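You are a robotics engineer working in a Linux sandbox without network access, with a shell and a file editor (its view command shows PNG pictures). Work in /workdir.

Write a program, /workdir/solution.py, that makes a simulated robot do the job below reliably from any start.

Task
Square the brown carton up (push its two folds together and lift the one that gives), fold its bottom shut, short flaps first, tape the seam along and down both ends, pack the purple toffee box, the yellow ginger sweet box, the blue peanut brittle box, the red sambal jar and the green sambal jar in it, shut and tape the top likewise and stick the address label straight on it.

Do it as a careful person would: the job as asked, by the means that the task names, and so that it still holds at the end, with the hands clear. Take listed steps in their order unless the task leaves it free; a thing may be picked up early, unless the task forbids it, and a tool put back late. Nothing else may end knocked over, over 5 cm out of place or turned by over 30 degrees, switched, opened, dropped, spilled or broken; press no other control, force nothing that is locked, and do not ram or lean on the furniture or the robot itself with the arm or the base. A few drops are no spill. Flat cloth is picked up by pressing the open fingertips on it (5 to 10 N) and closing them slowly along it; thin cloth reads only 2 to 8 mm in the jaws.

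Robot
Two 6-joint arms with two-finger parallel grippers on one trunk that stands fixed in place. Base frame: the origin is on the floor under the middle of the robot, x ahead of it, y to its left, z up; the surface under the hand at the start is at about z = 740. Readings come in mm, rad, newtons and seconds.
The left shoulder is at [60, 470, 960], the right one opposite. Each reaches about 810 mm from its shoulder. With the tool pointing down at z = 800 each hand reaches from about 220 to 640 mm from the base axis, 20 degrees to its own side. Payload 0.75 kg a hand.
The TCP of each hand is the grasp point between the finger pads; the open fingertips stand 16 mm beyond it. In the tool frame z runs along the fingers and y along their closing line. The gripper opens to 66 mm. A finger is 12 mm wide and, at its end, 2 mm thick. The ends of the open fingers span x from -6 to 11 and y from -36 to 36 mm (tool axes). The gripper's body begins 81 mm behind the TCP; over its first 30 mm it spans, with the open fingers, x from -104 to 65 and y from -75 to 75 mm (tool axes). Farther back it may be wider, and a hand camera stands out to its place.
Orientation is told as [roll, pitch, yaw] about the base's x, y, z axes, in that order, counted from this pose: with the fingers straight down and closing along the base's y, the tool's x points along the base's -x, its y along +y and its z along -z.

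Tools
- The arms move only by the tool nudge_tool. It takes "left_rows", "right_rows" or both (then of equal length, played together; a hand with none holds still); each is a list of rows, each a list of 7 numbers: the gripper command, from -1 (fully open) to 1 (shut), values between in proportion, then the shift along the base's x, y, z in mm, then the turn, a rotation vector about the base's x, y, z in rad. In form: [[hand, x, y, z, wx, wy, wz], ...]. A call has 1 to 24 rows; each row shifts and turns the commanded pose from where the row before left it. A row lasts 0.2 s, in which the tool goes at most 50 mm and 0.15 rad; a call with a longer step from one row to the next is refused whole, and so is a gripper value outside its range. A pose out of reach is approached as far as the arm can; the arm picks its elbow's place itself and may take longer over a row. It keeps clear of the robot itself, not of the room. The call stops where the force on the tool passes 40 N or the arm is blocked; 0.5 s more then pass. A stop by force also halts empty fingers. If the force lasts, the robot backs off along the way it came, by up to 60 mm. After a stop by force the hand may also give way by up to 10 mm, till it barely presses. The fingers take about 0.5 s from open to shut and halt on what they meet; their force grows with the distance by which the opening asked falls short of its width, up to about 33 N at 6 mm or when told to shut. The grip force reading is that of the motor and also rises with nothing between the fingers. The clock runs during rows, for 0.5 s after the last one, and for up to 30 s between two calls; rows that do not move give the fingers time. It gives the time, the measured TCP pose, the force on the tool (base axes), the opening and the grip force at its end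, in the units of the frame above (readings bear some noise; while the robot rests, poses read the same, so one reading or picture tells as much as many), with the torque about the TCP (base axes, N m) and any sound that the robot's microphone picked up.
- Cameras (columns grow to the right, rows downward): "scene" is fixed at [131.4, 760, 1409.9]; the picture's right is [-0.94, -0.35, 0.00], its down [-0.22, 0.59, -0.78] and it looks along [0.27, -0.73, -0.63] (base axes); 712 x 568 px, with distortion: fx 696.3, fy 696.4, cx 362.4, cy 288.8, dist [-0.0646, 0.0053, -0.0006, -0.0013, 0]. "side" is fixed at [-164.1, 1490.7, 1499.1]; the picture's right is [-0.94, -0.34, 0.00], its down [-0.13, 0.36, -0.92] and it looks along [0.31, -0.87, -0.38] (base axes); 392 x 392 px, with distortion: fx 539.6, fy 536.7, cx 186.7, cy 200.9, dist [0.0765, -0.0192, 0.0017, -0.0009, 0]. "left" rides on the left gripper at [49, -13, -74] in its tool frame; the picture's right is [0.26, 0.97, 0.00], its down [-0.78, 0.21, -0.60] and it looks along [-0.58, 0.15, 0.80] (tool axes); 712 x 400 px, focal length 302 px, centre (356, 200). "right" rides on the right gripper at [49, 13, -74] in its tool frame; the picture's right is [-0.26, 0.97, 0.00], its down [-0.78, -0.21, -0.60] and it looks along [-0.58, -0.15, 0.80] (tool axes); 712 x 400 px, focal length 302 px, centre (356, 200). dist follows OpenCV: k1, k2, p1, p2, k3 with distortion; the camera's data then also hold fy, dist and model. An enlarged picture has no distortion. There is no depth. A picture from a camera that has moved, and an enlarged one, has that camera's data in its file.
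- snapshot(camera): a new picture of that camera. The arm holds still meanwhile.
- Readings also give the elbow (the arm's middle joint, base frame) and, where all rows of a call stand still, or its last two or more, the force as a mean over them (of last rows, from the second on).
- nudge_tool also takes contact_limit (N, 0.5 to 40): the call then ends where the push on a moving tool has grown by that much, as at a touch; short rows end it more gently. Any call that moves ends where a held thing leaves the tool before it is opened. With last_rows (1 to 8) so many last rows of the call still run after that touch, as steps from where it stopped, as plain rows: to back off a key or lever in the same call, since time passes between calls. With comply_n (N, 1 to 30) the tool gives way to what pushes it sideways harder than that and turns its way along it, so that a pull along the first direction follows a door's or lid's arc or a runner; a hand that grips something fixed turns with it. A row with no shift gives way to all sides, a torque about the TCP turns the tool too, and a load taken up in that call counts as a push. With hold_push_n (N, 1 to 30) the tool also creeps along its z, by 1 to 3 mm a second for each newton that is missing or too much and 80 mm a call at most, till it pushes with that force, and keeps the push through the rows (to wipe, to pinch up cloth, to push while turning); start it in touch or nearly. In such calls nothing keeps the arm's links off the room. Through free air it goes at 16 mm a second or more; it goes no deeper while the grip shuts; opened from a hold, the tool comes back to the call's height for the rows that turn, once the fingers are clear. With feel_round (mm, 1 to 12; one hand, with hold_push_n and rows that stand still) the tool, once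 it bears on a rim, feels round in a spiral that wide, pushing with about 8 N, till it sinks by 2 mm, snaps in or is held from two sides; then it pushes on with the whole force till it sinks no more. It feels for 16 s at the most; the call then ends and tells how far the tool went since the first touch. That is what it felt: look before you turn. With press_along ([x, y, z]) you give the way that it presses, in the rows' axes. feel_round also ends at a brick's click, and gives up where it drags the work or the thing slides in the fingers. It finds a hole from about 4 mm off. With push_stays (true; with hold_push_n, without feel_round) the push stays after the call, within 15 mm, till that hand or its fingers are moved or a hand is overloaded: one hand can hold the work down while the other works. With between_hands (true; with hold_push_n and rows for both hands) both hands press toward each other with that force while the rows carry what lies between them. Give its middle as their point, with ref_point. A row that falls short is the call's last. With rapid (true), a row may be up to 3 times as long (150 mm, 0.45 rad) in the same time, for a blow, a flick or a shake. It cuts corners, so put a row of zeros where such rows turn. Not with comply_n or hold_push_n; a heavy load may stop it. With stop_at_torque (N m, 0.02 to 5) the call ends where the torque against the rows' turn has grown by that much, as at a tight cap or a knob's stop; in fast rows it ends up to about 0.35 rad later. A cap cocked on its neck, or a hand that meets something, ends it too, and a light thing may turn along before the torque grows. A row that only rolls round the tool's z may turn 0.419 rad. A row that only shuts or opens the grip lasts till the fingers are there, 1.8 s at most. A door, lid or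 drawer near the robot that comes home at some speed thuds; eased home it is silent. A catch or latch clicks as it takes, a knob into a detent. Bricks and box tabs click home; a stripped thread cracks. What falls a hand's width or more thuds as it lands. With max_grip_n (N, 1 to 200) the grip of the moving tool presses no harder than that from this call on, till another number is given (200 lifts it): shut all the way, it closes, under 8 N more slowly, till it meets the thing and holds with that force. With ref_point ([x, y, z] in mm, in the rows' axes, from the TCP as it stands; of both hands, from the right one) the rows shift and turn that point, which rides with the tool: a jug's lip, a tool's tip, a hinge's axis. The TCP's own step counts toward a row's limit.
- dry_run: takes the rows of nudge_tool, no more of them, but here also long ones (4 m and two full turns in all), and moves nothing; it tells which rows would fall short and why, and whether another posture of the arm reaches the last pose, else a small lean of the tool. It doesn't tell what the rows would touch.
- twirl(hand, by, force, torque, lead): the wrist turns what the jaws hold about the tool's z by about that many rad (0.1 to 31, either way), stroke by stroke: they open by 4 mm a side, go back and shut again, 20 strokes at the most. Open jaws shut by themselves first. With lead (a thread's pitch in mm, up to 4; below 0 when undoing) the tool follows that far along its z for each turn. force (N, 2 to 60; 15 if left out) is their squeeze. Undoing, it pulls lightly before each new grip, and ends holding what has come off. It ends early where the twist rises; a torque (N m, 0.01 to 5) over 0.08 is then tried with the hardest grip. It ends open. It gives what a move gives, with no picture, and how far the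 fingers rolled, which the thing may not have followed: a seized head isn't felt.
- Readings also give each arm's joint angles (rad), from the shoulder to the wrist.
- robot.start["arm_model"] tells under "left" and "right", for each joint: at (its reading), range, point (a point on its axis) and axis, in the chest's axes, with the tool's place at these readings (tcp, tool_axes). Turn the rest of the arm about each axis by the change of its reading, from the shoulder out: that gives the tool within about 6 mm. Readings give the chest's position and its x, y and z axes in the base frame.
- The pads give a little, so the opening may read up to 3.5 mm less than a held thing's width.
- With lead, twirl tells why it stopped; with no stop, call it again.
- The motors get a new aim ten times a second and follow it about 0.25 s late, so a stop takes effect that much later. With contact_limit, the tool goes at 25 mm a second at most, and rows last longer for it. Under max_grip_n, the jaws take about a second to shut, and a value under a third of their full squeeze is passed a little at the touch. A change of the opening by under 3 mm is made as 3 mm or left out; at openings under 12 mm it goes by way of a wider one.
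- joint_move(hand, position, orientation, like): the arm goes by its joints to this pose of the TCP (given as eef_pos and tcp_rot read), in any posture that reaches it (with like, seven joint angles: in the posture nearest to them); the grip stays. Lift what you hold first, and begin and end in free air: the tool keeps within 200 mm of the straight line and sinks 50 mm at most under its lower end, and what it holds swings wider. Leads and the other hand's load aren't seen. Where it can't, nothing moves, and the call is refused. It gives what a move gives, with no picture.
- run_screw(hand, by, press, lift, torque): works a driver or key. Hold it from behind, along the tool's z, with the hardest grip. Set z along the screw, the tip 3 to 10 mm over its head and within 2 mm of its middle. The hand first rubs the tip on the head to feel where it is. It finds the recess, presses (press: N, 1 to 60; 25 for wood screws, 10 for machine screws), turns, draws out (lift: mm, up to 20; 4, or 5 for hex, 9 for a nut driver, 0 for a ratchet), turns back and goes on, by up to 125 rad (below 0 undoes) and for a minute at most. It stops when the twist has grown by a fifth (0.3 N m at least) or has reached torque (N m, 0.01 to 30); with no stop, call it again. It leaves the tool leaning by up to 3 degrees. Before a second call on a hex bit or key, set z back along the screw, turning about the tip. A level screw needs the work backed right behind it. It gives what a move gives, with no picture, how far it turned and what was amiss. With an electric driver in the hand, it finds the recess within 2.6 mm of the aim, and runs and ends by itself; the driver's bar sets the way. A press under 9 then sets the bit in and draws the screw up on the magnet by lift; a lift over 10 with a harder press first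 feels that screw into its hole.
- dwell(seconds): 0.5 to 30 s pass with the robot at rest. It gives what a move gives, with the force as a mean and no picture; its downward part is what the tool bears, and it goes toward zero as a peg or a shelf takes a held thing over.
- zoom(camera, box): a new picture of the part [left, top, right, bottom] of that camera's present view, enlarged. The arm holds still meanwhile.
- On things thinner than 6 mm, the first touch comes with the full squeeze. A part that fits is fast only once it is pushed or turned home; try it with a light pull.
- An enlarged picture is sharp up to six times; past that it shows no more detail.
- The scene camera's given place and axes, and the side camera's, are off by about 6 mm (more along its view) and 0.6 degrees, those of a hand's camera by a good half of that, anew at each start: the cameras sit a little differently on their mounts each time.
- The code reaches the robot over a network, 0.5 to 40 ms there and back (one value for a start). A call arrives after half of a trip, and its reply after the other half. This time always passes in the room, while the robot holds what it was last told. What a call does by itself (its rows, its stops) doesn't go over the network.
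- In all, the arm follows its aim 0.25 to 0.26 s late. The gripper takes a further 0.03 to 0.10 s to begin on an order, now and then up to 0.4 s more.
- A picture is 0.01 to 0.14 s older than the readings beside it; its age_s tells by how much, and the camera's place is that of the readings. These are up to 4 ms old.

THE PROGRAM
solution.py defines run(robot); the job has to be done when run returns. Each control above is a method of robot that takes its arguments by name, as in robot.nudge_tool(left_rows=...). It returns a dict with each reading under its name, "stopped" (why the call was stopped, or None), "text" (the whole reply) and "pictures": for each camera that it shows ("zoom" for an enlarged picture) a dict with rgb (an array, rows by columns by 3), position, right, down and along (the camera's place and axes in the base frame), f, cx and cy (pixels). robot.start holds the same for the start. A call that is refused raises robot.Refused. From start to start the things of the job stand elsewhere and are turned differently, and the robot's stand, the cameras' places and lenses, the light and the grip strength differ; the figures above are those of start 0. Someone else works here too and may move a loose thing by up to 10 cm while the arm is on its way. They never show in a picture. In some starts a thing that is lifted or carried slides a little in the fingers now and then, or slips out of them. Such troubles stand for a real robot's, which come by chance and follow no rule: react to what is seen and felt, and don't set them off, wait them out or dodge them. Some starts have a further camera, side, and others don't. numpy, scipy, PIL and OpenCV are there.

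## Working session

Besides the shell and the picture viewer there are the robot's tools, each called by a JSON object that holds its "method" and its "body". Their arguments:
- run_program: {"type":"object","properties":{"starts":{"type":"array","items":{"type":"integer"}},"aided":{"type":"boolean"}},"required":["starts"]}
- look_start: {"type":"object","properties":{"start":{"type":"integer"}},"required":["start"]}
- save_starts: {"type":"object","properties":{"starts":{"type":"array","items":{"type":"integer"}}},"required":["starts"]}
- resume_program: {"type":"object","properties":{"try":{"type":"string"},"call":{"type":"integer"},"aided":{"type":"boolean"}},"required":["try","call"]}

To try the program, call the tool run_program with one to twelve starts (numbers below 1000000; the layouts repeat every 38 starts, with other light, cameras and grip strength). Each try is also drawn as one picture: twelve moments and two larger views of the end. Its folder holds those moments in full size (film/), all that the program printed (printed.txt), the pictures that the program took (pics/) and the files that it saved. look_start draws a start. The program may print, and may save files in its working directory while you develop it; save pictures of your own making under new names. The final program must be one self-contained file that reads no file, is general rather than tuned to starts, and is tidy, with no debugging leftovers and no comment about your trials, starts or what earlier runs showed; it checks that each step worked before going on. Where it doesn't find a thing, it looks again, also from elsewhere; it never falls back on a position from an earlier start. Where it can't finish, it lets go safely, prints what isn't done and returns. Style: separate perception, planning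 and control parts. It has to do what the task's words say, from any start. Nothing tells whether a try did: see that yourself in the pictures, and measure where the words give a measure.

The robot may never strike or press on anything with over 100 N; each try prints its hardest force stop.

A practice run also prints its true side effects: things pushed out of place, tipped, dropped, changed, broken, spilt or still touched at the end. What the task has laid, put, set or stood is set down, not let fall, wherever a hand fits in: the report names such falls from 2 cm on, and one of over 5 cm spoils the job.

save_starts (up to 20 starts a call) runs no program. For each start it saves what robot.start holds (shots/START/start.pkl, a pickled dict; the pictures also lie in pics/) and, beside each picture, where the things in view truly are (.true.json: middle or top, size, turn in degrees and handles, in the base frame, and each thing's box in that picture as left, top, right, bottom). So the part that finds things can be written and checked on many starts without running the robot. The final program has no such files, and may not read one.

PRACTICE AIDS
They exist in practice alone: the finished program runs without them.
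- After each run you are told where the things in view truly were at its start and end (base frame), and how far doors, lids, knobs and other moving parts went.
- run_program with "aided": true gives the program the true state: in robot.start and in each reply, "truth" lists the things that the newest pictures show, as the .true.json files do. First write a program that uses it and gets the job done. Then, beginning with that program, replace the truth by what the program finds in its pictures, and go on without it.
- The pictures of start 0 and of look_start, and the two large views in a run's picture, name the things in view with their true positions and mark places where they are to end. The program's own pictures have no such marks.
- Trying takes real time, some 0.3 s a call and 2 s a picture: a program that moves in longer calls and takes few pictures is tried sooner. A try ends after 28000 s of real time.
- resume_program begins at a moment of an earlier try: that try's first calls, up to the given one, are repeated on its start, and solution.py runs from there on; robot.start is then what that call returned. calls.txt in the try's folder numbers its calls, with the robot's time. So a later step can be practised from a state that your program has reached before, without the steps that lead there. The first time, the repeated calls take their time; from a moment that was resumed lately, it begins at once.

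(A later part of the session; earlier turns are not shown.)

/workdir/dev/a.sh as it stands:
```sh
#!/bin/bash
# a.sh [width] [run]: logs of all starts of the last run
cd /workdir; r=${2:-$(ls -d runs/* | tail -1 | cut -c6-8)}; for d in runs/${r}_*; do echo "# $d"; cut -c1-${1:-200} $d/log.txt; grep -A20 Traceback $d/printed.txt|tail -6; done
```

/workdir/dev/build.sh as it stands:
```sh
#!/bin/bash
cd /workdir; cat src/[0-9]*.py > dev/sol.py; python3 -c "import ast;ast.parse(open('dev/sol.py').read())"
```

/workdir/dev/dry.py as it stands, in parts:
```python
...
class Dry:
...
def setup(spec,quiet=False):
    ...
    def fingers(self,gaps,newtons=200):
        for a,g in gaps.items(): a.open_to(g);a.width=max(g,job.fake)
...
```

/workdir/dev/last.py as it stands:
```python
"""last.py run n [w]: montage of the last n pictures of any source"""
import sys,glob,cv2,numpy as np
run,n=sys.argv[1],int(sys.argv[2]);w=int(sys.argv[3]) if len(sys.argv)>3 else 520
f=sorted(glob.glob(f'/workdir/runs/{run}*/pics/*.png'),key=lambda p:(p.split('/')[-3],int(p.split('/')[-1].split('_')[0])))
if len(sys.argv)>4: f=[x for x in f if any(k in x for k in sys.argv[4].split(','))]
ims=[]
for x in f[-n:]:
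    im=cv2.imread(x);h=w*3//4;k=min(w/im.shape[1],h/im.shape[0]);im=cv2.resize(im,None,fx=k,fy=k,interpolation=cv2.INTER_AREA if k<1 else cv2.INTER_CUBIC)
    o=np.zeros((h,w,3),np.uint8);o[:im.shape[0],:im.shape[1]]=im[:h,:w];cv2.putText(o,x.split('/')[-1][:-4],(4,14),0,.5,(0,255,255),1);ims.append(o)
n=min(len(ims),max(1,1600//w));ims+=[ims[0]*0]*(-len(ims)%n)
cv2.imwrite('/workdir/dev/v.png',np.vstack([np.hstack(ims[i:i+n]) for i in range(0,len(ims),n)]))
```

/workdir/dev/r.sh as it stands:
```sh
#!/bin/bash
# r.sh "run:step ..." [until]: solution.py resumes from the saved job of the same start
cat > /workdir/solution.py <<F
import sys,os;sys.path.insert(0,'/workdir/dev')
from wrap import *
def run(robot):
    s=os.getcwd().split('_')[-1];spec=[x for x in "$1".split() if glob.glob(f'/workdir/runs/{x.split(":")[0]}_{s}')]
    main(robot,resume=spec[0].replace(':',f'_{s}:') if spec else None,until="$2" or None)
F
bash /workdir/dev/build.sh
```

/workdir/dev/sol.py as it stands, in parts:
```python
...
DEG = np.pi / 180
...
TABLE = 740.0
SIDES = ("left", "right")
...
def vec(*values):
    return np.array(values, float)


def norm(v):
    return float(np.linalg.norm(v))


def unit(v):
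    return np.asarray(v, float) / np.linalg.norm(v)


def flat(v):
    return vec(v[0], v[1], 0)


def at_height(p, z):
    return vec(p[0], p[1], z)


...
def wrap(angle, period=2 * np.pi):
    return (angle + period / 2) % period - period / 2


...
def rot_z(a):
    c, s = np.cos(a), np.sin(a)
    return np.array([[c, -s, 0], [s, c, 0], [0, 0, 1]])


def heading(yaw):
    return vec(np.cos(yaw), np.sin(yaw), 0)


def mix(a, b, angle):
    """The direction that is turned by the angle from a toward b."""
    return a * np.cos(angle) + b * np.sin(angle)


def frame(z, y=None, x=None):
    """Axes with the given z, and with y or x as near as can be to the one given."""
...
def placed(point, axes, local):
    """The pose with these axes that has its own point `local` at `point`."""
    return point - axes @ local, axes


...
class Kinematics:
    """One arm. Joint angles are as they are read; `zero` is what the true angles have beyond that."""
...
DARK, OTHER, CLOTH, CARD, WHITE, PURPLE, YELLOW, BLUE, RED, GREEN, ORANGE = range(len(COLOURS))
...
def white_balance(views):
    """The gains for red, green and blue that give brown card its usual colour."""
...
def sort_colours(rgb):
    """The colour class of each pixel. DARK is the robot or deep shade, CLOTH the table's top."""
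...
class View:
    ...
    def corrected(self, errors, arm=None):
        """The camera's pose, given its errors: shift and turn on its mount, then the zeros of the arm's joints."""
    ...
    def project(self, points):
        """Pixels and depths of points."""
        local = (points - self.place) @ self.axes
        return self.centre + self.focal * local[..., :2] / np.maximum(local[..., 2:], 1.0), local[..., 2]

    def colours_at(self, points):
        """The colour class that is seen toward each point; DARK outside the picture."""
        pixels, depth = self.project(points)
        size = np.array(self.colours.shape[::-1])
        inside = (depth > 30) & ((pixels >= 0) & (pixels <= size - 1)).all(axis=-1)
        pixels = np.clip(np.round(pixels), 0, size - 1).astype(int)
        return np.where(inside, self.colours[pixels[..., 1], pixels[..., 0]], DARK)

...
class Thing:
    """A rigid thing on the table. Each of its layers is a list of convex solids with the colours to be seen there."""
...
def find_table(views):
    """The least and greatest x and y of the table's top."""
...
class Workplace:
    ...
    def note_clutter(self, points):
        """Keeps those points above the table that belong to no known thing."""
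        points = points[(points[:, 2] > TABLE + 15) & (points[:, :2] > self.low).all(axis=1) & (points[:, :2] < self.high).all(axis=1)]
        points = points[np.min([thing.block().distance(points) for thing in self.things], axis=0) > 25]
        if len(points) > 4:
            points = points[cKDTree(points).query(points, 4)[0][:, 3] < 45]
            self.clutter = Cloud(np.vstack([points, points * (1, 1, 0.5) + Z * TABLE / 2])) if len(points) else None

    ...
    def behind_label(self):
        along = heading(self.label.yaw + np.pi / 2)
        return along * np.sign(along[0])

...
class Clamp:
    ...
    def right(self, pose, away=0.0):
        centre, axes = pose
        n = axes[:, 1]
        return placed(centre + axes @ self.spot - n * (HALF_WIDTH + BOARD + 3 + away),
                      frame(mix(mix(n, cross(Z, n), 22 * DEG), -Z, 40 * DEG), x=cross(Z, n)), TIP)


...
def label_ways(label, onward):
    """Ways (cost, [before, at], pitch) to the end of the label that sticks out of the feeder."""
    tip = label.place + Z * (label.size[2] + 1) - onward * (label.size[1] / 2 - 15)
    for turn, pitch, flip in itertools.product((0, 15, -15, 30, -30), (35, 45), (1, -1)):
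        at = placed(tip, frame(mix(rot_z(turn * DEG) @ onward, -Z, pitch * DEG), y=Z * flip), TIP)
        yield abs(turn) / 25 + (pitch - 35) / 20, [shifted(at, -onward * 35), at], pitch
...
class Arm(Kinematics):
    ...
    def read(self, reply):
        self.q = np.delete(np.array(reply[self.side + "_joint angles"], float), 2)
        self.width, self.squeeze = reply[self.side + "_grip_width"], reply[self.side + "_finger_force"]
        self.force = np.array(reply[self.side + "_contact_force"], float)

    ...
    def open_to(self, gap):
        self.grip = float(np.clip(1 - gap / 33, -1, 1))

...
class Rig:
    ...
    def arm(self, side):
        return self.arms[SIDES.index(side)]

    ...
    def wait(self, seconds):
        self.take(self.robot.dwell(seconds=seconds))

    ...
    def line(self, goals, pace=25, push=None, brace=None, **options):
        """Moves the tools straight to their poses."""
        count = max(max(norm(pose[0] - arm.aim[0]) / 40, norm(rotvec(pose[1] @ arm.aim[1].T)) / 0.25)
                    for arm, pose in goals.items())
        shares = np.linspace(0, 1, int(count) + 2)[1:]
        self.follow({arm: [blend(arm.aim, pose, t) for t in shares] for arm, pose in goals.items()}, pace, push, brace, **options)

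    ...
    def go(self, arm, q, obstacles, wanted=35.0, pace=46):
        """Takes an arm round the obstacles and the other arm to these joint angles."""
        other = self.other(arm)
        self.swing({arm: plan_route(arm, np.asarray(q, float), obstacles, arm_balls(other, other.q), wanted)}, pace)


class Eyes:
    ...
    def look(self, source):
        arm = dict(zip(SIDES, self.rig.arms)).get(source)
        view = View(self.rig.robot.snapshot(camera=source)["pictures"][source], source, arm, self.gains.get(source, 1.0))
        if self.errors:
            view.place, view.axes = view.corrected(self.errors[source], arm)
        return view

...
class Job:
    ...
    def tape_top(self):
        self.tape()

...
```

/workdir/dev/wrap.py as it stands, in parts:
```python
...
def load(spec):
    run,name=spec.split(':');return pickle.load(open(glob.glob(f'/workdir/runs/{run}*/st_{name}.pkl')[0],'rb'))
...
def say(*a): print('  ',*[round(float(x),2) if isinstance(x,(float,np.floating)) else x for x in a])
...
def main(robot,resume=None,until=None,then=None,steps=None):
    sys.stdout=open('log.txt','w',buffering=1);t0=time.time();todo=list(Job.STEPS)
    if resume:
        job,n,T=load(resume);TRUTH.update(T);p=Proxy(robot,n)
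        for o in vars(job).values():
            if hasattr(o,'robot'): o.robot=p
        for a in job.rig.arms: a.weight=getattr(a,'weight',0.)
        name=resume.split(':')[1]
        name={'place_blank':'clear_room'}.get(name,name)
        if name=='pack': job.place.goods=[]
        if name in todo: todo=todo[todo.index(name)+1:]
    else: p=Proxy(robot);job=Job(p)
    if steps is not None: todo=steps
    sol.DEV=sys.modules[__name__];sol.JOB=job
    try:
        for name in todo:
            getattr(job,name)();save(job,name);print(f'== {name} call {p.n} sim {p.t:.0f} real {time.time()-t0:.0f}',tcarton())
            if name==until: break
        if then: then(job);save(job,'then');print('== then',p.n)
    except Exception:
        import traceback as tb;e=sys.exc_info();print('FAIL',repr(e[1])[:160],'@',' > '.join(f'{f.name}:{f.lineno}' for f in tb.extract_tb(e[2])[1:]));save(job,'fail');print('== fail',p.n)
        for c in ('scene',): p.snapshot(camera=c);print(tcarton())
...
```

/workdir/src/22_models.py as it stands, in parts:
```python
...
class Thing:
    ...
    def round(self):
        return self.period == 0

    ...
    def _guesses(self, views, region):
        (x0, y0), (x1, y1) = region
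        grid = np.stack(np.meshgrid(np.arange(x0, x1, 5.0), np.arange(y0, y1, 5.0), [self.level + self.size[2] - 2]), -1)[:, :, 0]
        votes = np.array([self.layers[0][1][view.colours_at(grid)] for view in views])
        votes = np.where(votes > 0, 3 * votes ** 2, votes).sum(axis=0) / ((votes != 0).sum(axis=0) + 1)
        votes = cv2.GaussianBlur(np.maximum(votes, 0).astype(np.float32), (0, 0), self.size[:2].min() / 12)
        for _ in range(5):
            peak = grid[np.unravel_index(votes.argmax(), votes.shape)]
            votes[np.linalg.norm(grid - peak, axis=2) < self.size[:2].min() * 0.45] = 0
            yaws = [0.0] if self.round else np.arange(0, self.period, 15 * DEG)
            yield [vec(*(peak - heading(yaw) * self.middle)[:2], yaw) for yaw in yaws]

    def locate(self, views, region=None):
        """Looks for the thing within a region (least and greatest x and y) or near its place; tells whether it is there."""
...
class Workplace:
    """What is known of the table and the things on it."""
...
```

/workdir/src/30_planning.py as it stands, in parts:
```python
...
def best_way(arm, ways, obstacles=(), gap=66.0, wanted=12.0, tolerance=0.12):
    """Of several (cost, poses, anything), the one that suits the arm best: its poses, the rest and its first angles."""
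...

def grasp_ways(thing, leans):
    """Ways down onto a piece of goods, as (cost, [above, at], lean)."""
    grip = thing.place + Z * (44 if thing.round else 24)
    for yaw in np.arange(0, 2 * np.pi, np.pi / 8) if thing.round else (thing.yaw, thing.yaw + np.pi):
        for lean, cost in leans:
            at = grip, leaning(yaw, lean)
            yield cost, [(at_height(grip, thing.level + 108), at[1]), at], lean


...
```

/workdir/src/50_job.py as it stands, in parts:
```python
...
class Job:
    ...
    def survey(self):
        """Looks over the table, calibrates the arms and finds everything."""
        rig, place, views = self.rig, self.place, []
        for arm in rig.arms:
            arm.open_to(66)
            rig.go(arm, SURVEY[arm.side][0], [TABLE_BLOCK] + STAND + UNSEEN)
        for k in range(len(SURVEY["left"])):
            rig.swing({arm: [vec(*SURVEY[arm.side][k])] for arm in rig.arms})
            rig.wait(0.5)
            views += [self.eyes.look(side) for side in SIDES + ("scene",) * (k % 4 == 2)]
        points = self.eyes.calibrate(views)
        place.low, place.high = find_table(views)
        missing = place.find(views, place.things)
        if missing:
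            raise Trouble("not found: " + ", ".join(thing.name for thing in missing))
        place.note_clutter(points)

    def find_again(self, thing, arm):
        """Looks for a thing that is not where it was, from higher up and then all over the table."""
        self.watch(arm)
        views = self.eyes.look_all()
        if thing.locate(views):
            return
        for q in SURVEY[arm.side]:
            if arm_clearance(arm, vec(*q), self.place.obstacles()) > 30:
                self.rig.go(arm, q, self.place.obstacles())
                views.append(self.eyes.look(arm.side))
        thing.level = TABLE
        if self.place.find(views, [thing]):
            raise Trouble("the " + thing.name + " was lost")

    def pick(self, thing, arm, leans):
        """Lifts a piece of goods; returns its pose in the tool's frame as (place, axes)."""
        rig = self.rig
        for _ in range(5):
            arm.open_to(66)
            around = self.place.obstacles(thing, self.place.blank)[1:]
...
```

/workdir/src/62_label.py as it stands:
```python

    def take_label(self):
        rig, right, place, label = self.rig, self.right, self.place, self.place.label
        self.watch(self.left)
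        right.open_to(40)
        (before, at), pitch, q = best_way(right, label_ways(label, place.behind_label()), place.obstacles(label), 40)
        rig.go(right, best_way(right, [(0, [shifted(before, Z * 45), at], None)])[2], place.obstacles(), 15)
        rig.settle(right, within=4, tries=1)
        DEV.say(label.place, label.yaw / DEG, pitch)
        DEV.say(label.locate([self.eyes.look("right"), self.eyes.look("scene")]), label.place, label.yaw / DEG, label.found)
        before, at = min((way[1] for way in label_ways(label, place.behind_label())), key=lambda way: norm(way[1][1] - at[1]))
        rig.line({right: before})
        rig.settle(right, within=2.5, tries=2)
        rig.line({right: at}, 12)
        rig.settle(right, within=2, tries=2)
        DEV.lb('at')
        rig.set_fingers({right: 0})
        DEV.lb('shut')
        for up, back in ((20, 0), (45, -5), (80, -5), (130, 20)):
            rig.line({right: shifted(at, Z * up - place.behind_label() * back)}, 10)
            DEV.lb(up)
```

```bash
cd /workdir/dev; cat > lab.py <<'E'
from wrap import *
L=pickle.load(open('layouts.pkl','rb'))
def views_of(s):
    views,err,pts=pickle.load(open(f'sv{s}.pkl','rb'))
    gains={src:white_balance([v for v in views if v.source==src]) for src in ('scene',)+SIDES}
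    for v in views:
        v.colours=sort_colours(v.rgb*gains[v.source]);v.place,v.axes=v.corrected(err[v.source],Kinematics(v.source) if v.source!='scene' else None)
    return views
E
python3 - <<'E'
from lab import *
ims=[]
for s in (26,36,9,0):
    views=views_of(s);lo,hi=find_table(views);t=L[s]['address label']['centre']
    grid=np.stack(np.meshgrid(np.arange(lo[0],hi[0],5.),np.arange(lo[1],hi[1],5.),[815]),-1)[:,:,0]
    C=np.array([v.colours_at(grid) for v in views]);w=(C==WHITE).sum(0);k=(C!=DARK).sum(0)
    im=np.dstack([np.uint8(255*w/(k+1))]*3);cv2.circle(im,(int((t[0]-lo[0])/5),int((t[1]-lo[1])/5)),16,(0,0,255),1)
    ims.append(cv2.resize(im,(300,560)));ims.append(cv2.resize(np.dstack([np.uint8(np.minimum(k*12,255))]*3),(100,560)))
cv2.imwrite('v.png',np.hstack(ims))
E
```

```text
Traceback (most recent call last):
  File "<stdin>", line 4, in <module>
  File "/workdir/dev/lab.py", line 7, in views_of
    v.colours=sort_colours(v.rgb*gains[v.source]);v.place,v.axes=v.corrected(err[v.source],Kinematics(v.source) if v.source!='scene' else None)
                                                                             ~~~^^^^^^^^^^
KeyError: 'left'
```

View /workdir/dev/v.png

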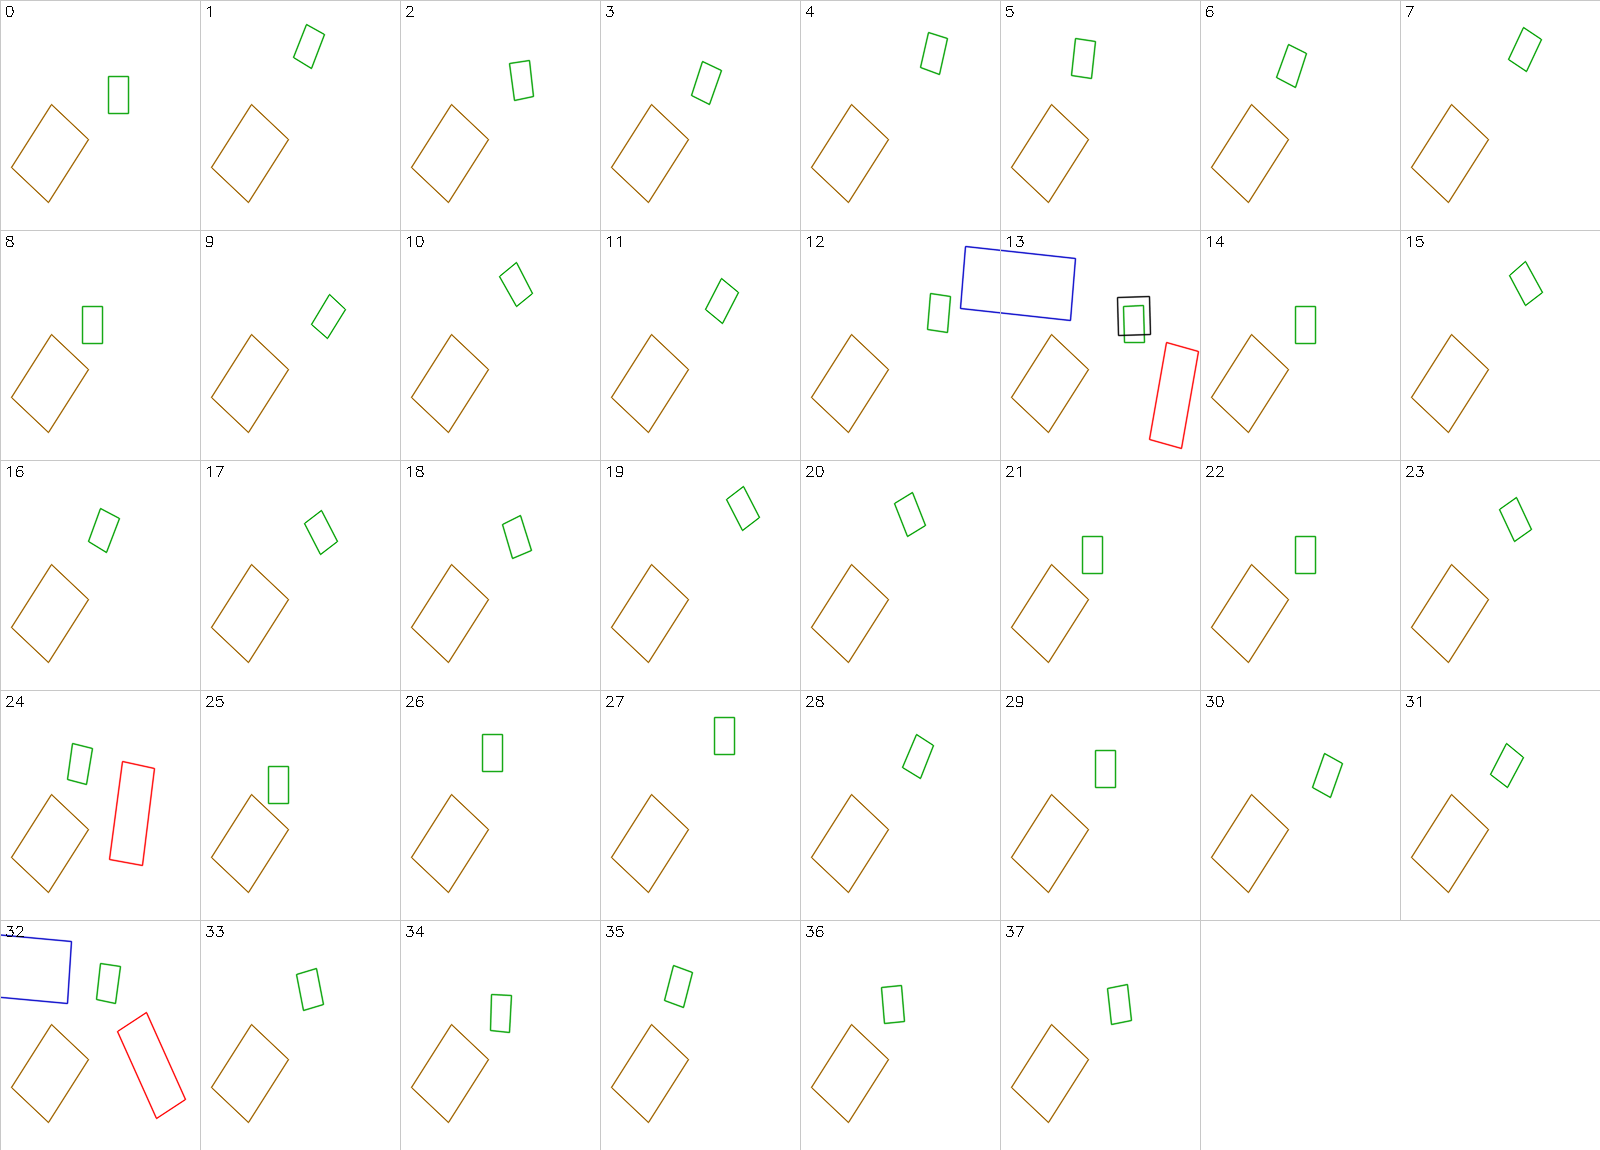

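```bash
cd /workdir/dev; sed -i 's/;v.place,v.axes=v.corrected.*$//' lab.py; python3 - <<'E'
from lab import *
ims=[]
for s in (26,36,9,0):
    views=views_of(s);lo,hi=find_table(views);t=L[s]['address label']['centre']
    grid=np.stack(np.meshgrid(np.arange(lo[0],hi[0],5.),np.arange(lo[1],hi[1],5.),[815]),-1)[:,:,0]
    C=np.array([v.colours_at(grid) for v in views]);w=(C==WHITE).sum(0);k=(C!=DARK).sum(0)
    im=np.dstack([np.uint8(255.*w/(k+1))]*3);cv2.circle(im,(int((t[0]-lo[0])/5),int((t[1]-lo[1])/5)),16,(0,0,255),1)
    ims.append(cv2.resize(im,(240,440)))
cv2.imwrite('v.png',np.hstack(ims))
E
```

```text
(no output)
```

View /workdir/dev/v.png

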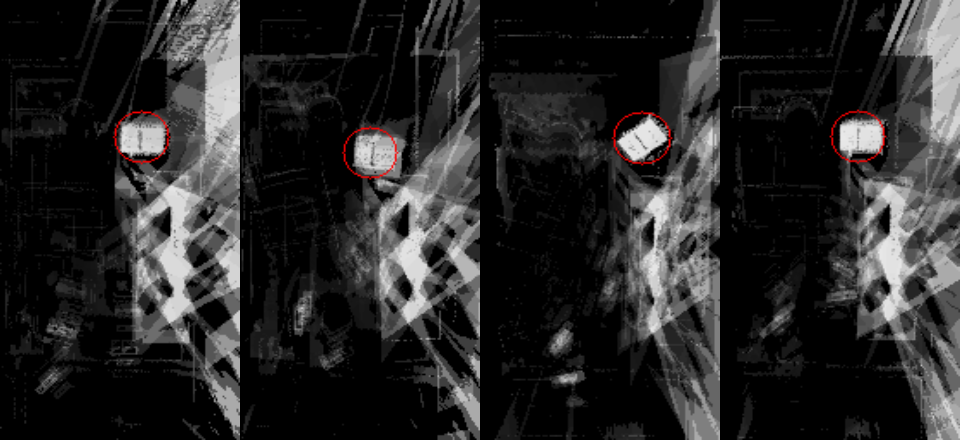

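```bash
cd /workdir; python3 - <<'E'
s=open('src/22_models.py').read()
s=s.replace('''        votes = cv2.GaussianBlur(np.maximum(votes, 0).astype(np.float32), (0, 0), self.size[:2].min() / 12)
        for _ in range(5):''','''        near, around = (cv2.GaussianBlur(np.maximum(votes, 0).astype(np.float32), (0, 0), self.size[:2].min() / k) for k in (16, 7))
        votes = near - around
        for _ in range(6):''')
s=s.replace("< self.size[:2].min() * 0.45] = 0","< self.size[:2].min() * 0.6] = -np.inf")
open('src/22_models.py','w').write(s)
E
bash dev/build.sh; cd dev; python3 - <<'E'
from lab import *
for s in (26,36,9,0,3,13):
    views=views_of(s);w=Workplace();w.low,w.high=find_table(views);t0=time.time();o=f'{s}'
    T=pickle.load(open(f'sv{s}.pkl','rb'))[1]
    for t in w.things:
        ok=t.locate(views,(w.low,w.high));n={'tape gun':'red tape gun','flat carton':'brown carton'}.get(t.name,t.name);g=T.get(n) or L[s].get(n)
        if not ok or not g: o+=f' {n[:6]} {ok} -';continue
        e=(t.place-vec(*g['centre'])-(heading(g['yaw']*DEG)*85 if 'brown' in n else 0))[:2]
        o+=f" {n[:4]}{e.round().astype(int)}{'' if t.round else round(wrap(t.yaw-g['yaw']*DEG,np.pi)/DEG)}"
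    print(o,round(time.time()-t0))
E
```

```text
26 purp[-5  4]0 yell[-6  4]1 blue[-6  5]-1 red [-5  5] gree[-6  3] red [3 5]1 addr[0 9]0 brow[-2  4]1 10
36 purp[3 3]1 yell[4 4]2 blue[6 2]-2 red [4 3] gree[3 2] red [11  4]1 addr[-6 -9]-84 brow[6 2]0 10
9 purp[-2  2]0 yell[-4  1]0 blue[-3  1]0 red [-3  0] gree[-5  0] red [2 4]0 addr[0 4]0 brow[-1 -1]0 11
0 purp[2 2]-1 yell[4 4]-1 blue[1 1]0 red [0 2] gree[0 2] red [7 3]1 addr[7 5]0 brow[4 2]0 11
3 purp[ 4 -3]-1 yell[ 5 -4]-1 blue[ 3 -4]0 red [ 4 -1] gree[ 4 -2] red [ 0 -5]0 addr[-2 -7]-1 brow[ 2 -5]0 21
13 purp[-3 -1]0 yell[-3  0]1 blue[-2 -1]0 red [-2  0] gree[-3 -1] red [-1 -1]0 addr[-1 -1]-1 brow[-1 -2]-1 9
```

```bash
cd /workdir/dev; python3 - <<'E'
from lab import *
views=views_of(36);t=vec(*L[36]['address label']['centre']);print(L[36]['address label']);ims=[]
for v in views:
    u,z=v.project(t)
    if z>50 and 30<u[0]<680 and 30<u[1]<v.rgb.shape[0]-30 and v.colours_at(t+np.array([[10,20,0],[-10,-20,0]])).min()>0:
        h=int(120*v.focal[0]/z);x,y=u.astype(int);f=lambda im:cv2.resize(cv2.copyMakeBorder(im,h,h,h,h,0)[y:y+2*h,x:x+2*h],(200,200))
        ims.append(np.vstack([f(v.rgb[...,::-1].copy()),f(np.dstack([np.uint8(v.colours==WHITE)*255]*3))]))
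cv2.imwrite('v.png',np.hstack(ims[:8]))
E
```

```text
{'name': 'address label', 'centre': [618.0, -253.0, 815.0], 'size': [76.0, 114.0, 0.0], 'yaw': -85.0, 'tilt': 0, 'foot_top_z': [814.0, 816.0]}
```

View /workdir/dev/v.png

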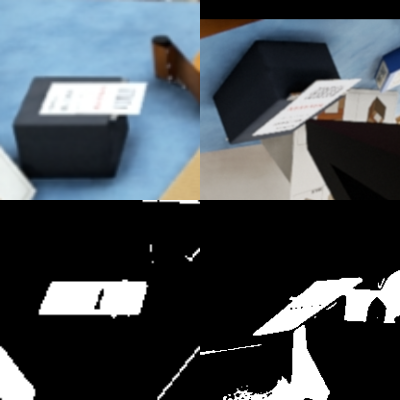

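```bash
cd /workdir; python3 - <<'E'
s=open('src/30_planning.py').read()
s=s.replace('''def grasp_ways(thing, leans):''','''def viewing_ways(arm, point, distance=130):
    """Poses, as (cost, [pose], None), from which the arm's camera looks down on a point between the open fingers."""
    outward = unit(flat(point - arm.shoulder))
    for lean, turn in itertools.product((0, 20, 35, 50), range(0, 360, 45)):
        pose = placed(point, frame(mix(-Z, outward, lean * DEG), x=rot_z(turn * DEG) @ outward), vec(-25, 0, distance))
        yield 3 + 3 * unit(pose[1] @ (-74, 0, distance + 74))[2], [pose], None


def grasp_ways(thing, leans):''')
open('src/30_planning.py','w').write(s)
s=open('src/50_job.py').read()
s=s.replace('''        place.note_clutter(points)
''','''        place.note_clutter(points)
        self.see_label()

    def look_down(self, arm, point, distance=130):
        """Pictures of a point from the arm's camera close above it, and from the fixed one."""
        arm.open_to(66)
        obstacles = self.place.obstacles()
        self.rig.go(arm, best_way(arm, viewing_ways(arm, point, distance), obstacles, wanted=30)[2], obstacles)
        self.rig.wait(0.5)
        return [self.eyes.look(arm.side), self.eyes.look("scene")]

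    def see_label(self):
        label = self.place.label
        for _ in range(3):
            before = label.place
            if not label.locate(self.look_down(self.right, label.place + Z * label.size[2])):
                self.find_again(label, self.right)
            DEV.say('label', label.place, label.yaw / DEG, label.found)
            if norm(label.place - before) < 25:
                return
''')
open('src/50_job.py','w').write(s)
s=open('src/62_label.py').read()
i=s.index("        right.open_to(40)");j=s.index("        rig.line({right: before})")
s=s[:i]+'''        self.see_label()
        right.open_to(40)
        (before, at), pitch, q = best_way(right, label_ways(label, place.behind_label()), place.obstacles(label), 40)
        rig.go(right, q, place.obstacles(), 15)
'''+s[j:]
open('src/62_label.py','w').write(s)
s=open('dev/wrap.py').read()
s=s.replace("        if name=='pack': job.place.goods=[]\n","        if name=='pack': job.place.goods=[]\n        if job.place.label.place[0]>850: job.place.label.place=at_height(T['address label']['centre'],TABLE)\n")
open('dev/wrap.py','w').write(s)
E
dev/r.sh "090:shut_top"; cd dev; python3 - <<'E' | cut -c1-150 
from dry import *
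j=setup('090_start26:shut_top',True); j.fake=23;Thing.found=0;j.place.label.place=vec(685,-250,740)
j.tape_top();print('--')
import dry;k=setup('090_start26:shut_top');k.place=j.place
for a,b in zip(k.rig.arms,j.rig.arms): a.q=b.q.copy();a.goal=b.goal.copy()
k.take_label()
E
```

```text
--
s1 l q[  9 -14  85  -4  72 -76] mg0.89 body509 link527 st223 ob446 apart731
s1 r q[  18   50   37   -1   74 -134] mg0.22 body183 link255 st153 ob103 apart618
s2 r q[  31   38  100 -107   27   39] mg0.51 body16 link106 st172 ob18 apart604
f r q[  31   38  100 -107   27   39] mg0.51 body16 link106 st172 ob18 apart604
f r q[  29   42   91 -101   25   30] mg0.44 body27 link97 st165 ob-4 apart612
f r q[ 29  39  91 -96  24  24] mg0.48 body44 link115 st170 ob15 apart599
f r q[ 29  37  90 -87  24  15] mg0.52 body59 link136 st174 ob40 apart586
f r q[ 29  33  89 -77  25   3] mg0.59 body79 link166 st180 ob75 apart567
f r q[ 30  25  93 -68  28  -6] mg0.73 body107 link214 st194 ob126 apart536
```

{"method": "resume_program", "body": {"try": "090_start26", "call": 530, "aided": true}}

```text
start 26: the program ran to its end; ended at 824 s after 116 calls; force stops 0; side effects: paket label is still touched; picture: runs/091_start26/film.png
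truly, at the start (base frame, mm): brown carton middle [465.0, 85.0, 742.0], turned -90.0 degrees; purple toffee box middle [489.0, 298.0, 756.0], turned -166.0 degrees; brown carton inside top [420.0, 85.0, 828.0], turned -90.0 degrees; yellow ginger sweet box middle [442.0, 471.0, 755.0], turned 134.0 degrees; blue peanut brittle box middle [679.0, 365.0, 757.0], turned 179.0 degrees; red sambal jar middle [332.0, 299.0, 770.0], turned 37.0 degrees; green sambal jar middle [319.0, 446.0, 770.0], turned -176.0 degrees; address label middle [685.0, -250.0, 815.0], turned -90.0 degrees; brown carton back bottom flap middle [371.0, -85.0, 752.0], turned to 0.0 degrees (shut 90.0, open 0.0); brown carton front bottom flap middle [371.0, 85.0, 742.0], turned to 0.0 degrees (shut 90.0, open 0.0); brown carton left bottom flap middle [375.0, 120.0, 749.0], turned to 0.0 degrees (shut 90.0, open 0.0); brown carton back wall middle [465.0, -85.0, 752.0], turned to 178.0 degrees (shut 90.0, open 0.0); brown carton left wall middle [465.0, 120.0, 749.0], turned to 2.0 degrees (shut 90.0, open 0.0); brown carton back top flap middle [559.0, -85.0, 752.0], turned to 0.0 degrees (shut 90.0, open 0.0); brown carton front top flap middle [559.0, 85.0, 742.0], turned to 0.0 degrees (shut 90.0, open 0.0); brown carton left top flap middle [555.0, 120.0, 749.0], turned to 0.0 degrees (shut 90.0, open 0.0)
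truly, at the end (base frame, mm): brown carton middle [363.0, -152.0, 792.0], turned 146.0 degrees; address label middle [651.0, -250.0, 916.0], turned -91.0 degrees; label feeder middle [711.0, -250.0, 777.0], turned -90.0 degrees; brown carton left wall middle [511.0, -146.0, 792.0], turned to 88.1 degrees (shut 90.0, open 0.0); brown carton left top flap middle [474.0, -123.0, 839.0], turned to 90.0 degrees (shut 90.0, open 0.0); red tape gun middle [472.0, -369.0, 769.0], turned 2.0 degrees; brown carton front top flap middle [387.0, -116.0, 843.0], turned to 90.2 degrees (shut 90.0, open 0.0); brown carton back top flap middle [431.0, -41.0, 843.0], turned to 90.3 degrees (shut 90.0, open 0.0); brown carton back wall middle [455.0, -5.0, 792.0], turned to 91.9 degrees (shut 90.0, open 0.0); brown carton back bottom flap middle [431.0, -41.0, 742.0], turned to 90.0 degrees (shut 90.0, open 0.0); brown carton right top flap middle [344.0, -34.0, 839.0], turned to 90.0 degrees (shut 90.0, open 0.0); brown carton right wall middle [308.0, -11.0, 792.0], turned to 88.1 degrees (shut 90.0, open 0.0); carton leaflet middle [829.0, 100.0, 873.0], turned -90.0 degrees
truly, parts that move: brown carton back bottom flap turns from 90 (shut) to 0 (open) degrees: 0 at the start, 0 to 90.2 on the way, 90 at the end; brown carton front bottom flap turns from 90 (shut) to 0 (open) degrees: 0 at the start, 0 to 90.2 on the way, 90 at the end; brown carton left bottom flap turns from 90 (shut) to 0 (open) degrees: 0 at the start, 0 to 89.9 on the way, 89.7 at the end; brown carton back wall turns from 90 (shut) to 0 (open) degrees: 178 at the start, 91.9 to 178 on the way, 91.9 at the end; brown carton left wall turns from 90 (shut) to 0 (open) degrees: 2 at the start, 2 to 88.1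 on the way, 88.1 at the end; brown carton back top flap turns from 90 (shut) to 0 (open) degrees: 0 at the start, 0 to 90.3 on the way, 90.3 at the end; brown carton front top flap turns from 90 (shut) to 0 (open) degrees: 0 at the start, 0 to 90.3 on the way, 90.2 at the end; brown carton left top flap turns from 90 (shut) to 0 (open) degrees: 0 at the start, 0 to 144.2 on the way, 90 at the end
```

```bash
cd /workdir; dev/a.sh 150; python3 dev/last.py 091 12 400 right,zoom
```

```text
# runs/091_start26
   gun 21.9 [-0.1 -0.6  0.2]
   seat 38.43 [-1.2  1.4] 46229.0 0.96
   M[401 -76 794] yaw-35 cor90 up[90 90 90 90] lo[90 90 90 90] sh0.98 | T[361, -157, 792] 145/90 w88,88 B 90~ 90~ 90~ 90~ T 90 90 90 90
  bring R[177 -35  87]m[ 1 -4 -6]F[-1 -1 -3] true[168 -31  92] w22 L[-53   0  53] T[361, -157, 792] 145/90 
  start R[150  -2  -6]m[-1  2  0]F[ 0  1 -3] true[140   3  -1] w22 L[-53   0  53] T[361, -157, 792] 145/90 
  land R[143  -7 -18]m[-5  7 12]F[ 7  4 -4] true[135  -1 -14] w22 L[-53   0  53] T[360, -157, 792] 145/90  rip
  [138  -6 -18] R[140   3   0]m[-3 -3 -6]F[ 1 -4 -4] true[134   8   3] w22 L[-54   0  53] T[360, -157, 792] 145/90  snap, rip
  [138  20 -18] R[139  -1  14]m[-1  1  6]F[ 5  1 -6] true[135   7  16] w22 L[-54   0  53] T[360, -157, 792] 145/90  rip
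  [138  46 -18] R[139  -1  41]m[-1  1  5]F[ 4  0 -6] true[136   6  42] w22 L[-54   0  53] T[360, -157, 792] 145/90  rip
  [112  72  -6] R[111   0  68]m[1 0 4]F[ 3  3 -4] true[105   9  72] w22 L[-54   0  53] T[360, -157, 792] 145/90 
  land R[113   1  62]m[-2 -1  4]F[ 2  4 -2] true[105   9  66] w22 L[-53   0  53] T[360, -157, 792] 145/90 
  [112  66  -4] R[113  -1  61]m[-1  1  5]F[0 0 0] true[106   5  66] w22 L[-53   0  53] T[360, -157, 792] 145/90  rip
  [80 66  2] R[88 -4 60]m[-8  4  6]F[2 4 0] true[79  5 65] w22 L[-53   0  53] T[360, -157, 792] 145/90  rip
  [45 66  8] R[49 -2 61]m[-3  2  5]F[1 3 2] true[40  7 65] w22 L[-53   0  53] T[360, -157, 792] 145/90  rip
  left off R[48 -2 62]m[-3  2  5]F[2 2 1] true[39  8 66] w22 L[-64 -13  70] T[360, -157, 792] 145/90 
  left on R[48 -2 61]m[-3  2  5]F[1 2 1] true[37  7 66] w22 L[-44  60  52] T[360, -157, 792] 145/90 
  [10 66 16] R[11 -3 62]m[-1  3  5]F[2 2 0] true[ 3  7 66] w22 L[-44  60  52] T[360, -157, 792] 145/90  rip
  [-30  66  25] R[-24  -9  62]m[-6  9  5]F[ 1 -2  4] true[-34   0  66] w22 L[-44  60  52] T[360, -157, 792] 145/90  rip, rip
  [-75  66  35] R[-73  -4  60]m[-2  4  6]F[ 2 -2  3] true[-83   4  65] w22 L[-44  60  52] T[360, -157, 792] 145/90  rip, rip
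  [-118   66   44] R[-126   -6   48]m[ 8  6 19]F[ 1 -2 -4] true[-137    2   51] w22 L[-44  60  52] T[360, -157, 792] 145/90  rip
  [-140   44   50] R[-134    4   49]m[-6 -4 -5]F[ 0  0 -4] true[-145   13   54] w22 L[-44  60  52] T[360, -157, 792] 145/90 
  land R[-126   -1   38]m[-12   1   9]F[-4  3 -4] true[-137    8   42] w22 L[-44  60  52] T[360, -157, 792] 145/90 
  [-138   46   50] R[-123   -2   43]m[-15   2   3]F[-4  1 -6] true[-137    7   44] w22 L[-44  60  52] T[360, -157, 792] 145/90 
  [-138   22   50] R[-122    0   32]m[-16   0 -10]F[-5  0 -2] true[-137    8   32] w22 L[-44  60  52] T[360, -157, 792] 145/90  rip
  [-138    0   50] R[-121    0    5]m[-17   0  -5]F[-5  0 -3] true[-136   10    5] w22 L[-44  60  52] T[360, -157, 792] 145/90  rip
  [602]  heard: snap
  [-240  110   10] R[-242   -1   99]m[ 2  1 11]F[ 0  1 -6] true[-259    8  105] w22 L[-44  60  51] T[360, -157, 792] 145/90  snap
== tape_top call 613 sim 800 real 287 T[363, -152, 792] 146/90 w88,88 B 90~ 90~ 90~ 90~ T 90 90 90 90
   label [ 685.3 -243.1  740. ] -89.04 (np.float64(16754.0), np.float64(0.9985814588176052))
  at R [ 645 -245  817] [-2  1 -1] [ 0 -1  1] w39.7 [ 685 -250  815] -90.0 0 [814.0, 816.0]  [ 711 -250  777] 
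  shut R [ 649 -245  827] [ -5   1 -11] [0 0 6] w0.0 [ 688 -250  825] -90.0 0 [815.0, 836.0]  [ 711 -250  777] 
  20 R [ 643 -245  828] [0 1 8] [ 4  2 -2] w0.0 [ 682 -251  826] -91.0 0 [815.0, 838.0]  [ 711 -250  777] 
  45 R [ 645 -243  855] [ 3 -1  6] [ 0  0 -1] w0.0 [ 682 -248  839] -90.0 25 [815.0, 864.0]  [ 711 -250  777] 
  80 R [ 647 -243  894] [1 0 2] [ 0  1 -1] w0.0 [ 674 -249  864] -90.0 47 [824.0, 903.0]  [ 711 -250  777] 
  130 R [ 624 -245  947] [-1  1 -1] [3 2 0] w0.0 [ 651 -250  916] -91.0 47 [876.0, 956.0]  [ 711 -250  777] 
== take_label call 646 sim 824 real 332 T[363, -152, 792] 146/90 w88,88 B 90~ 90~ 90~ 90 T 90 90 90 90
```

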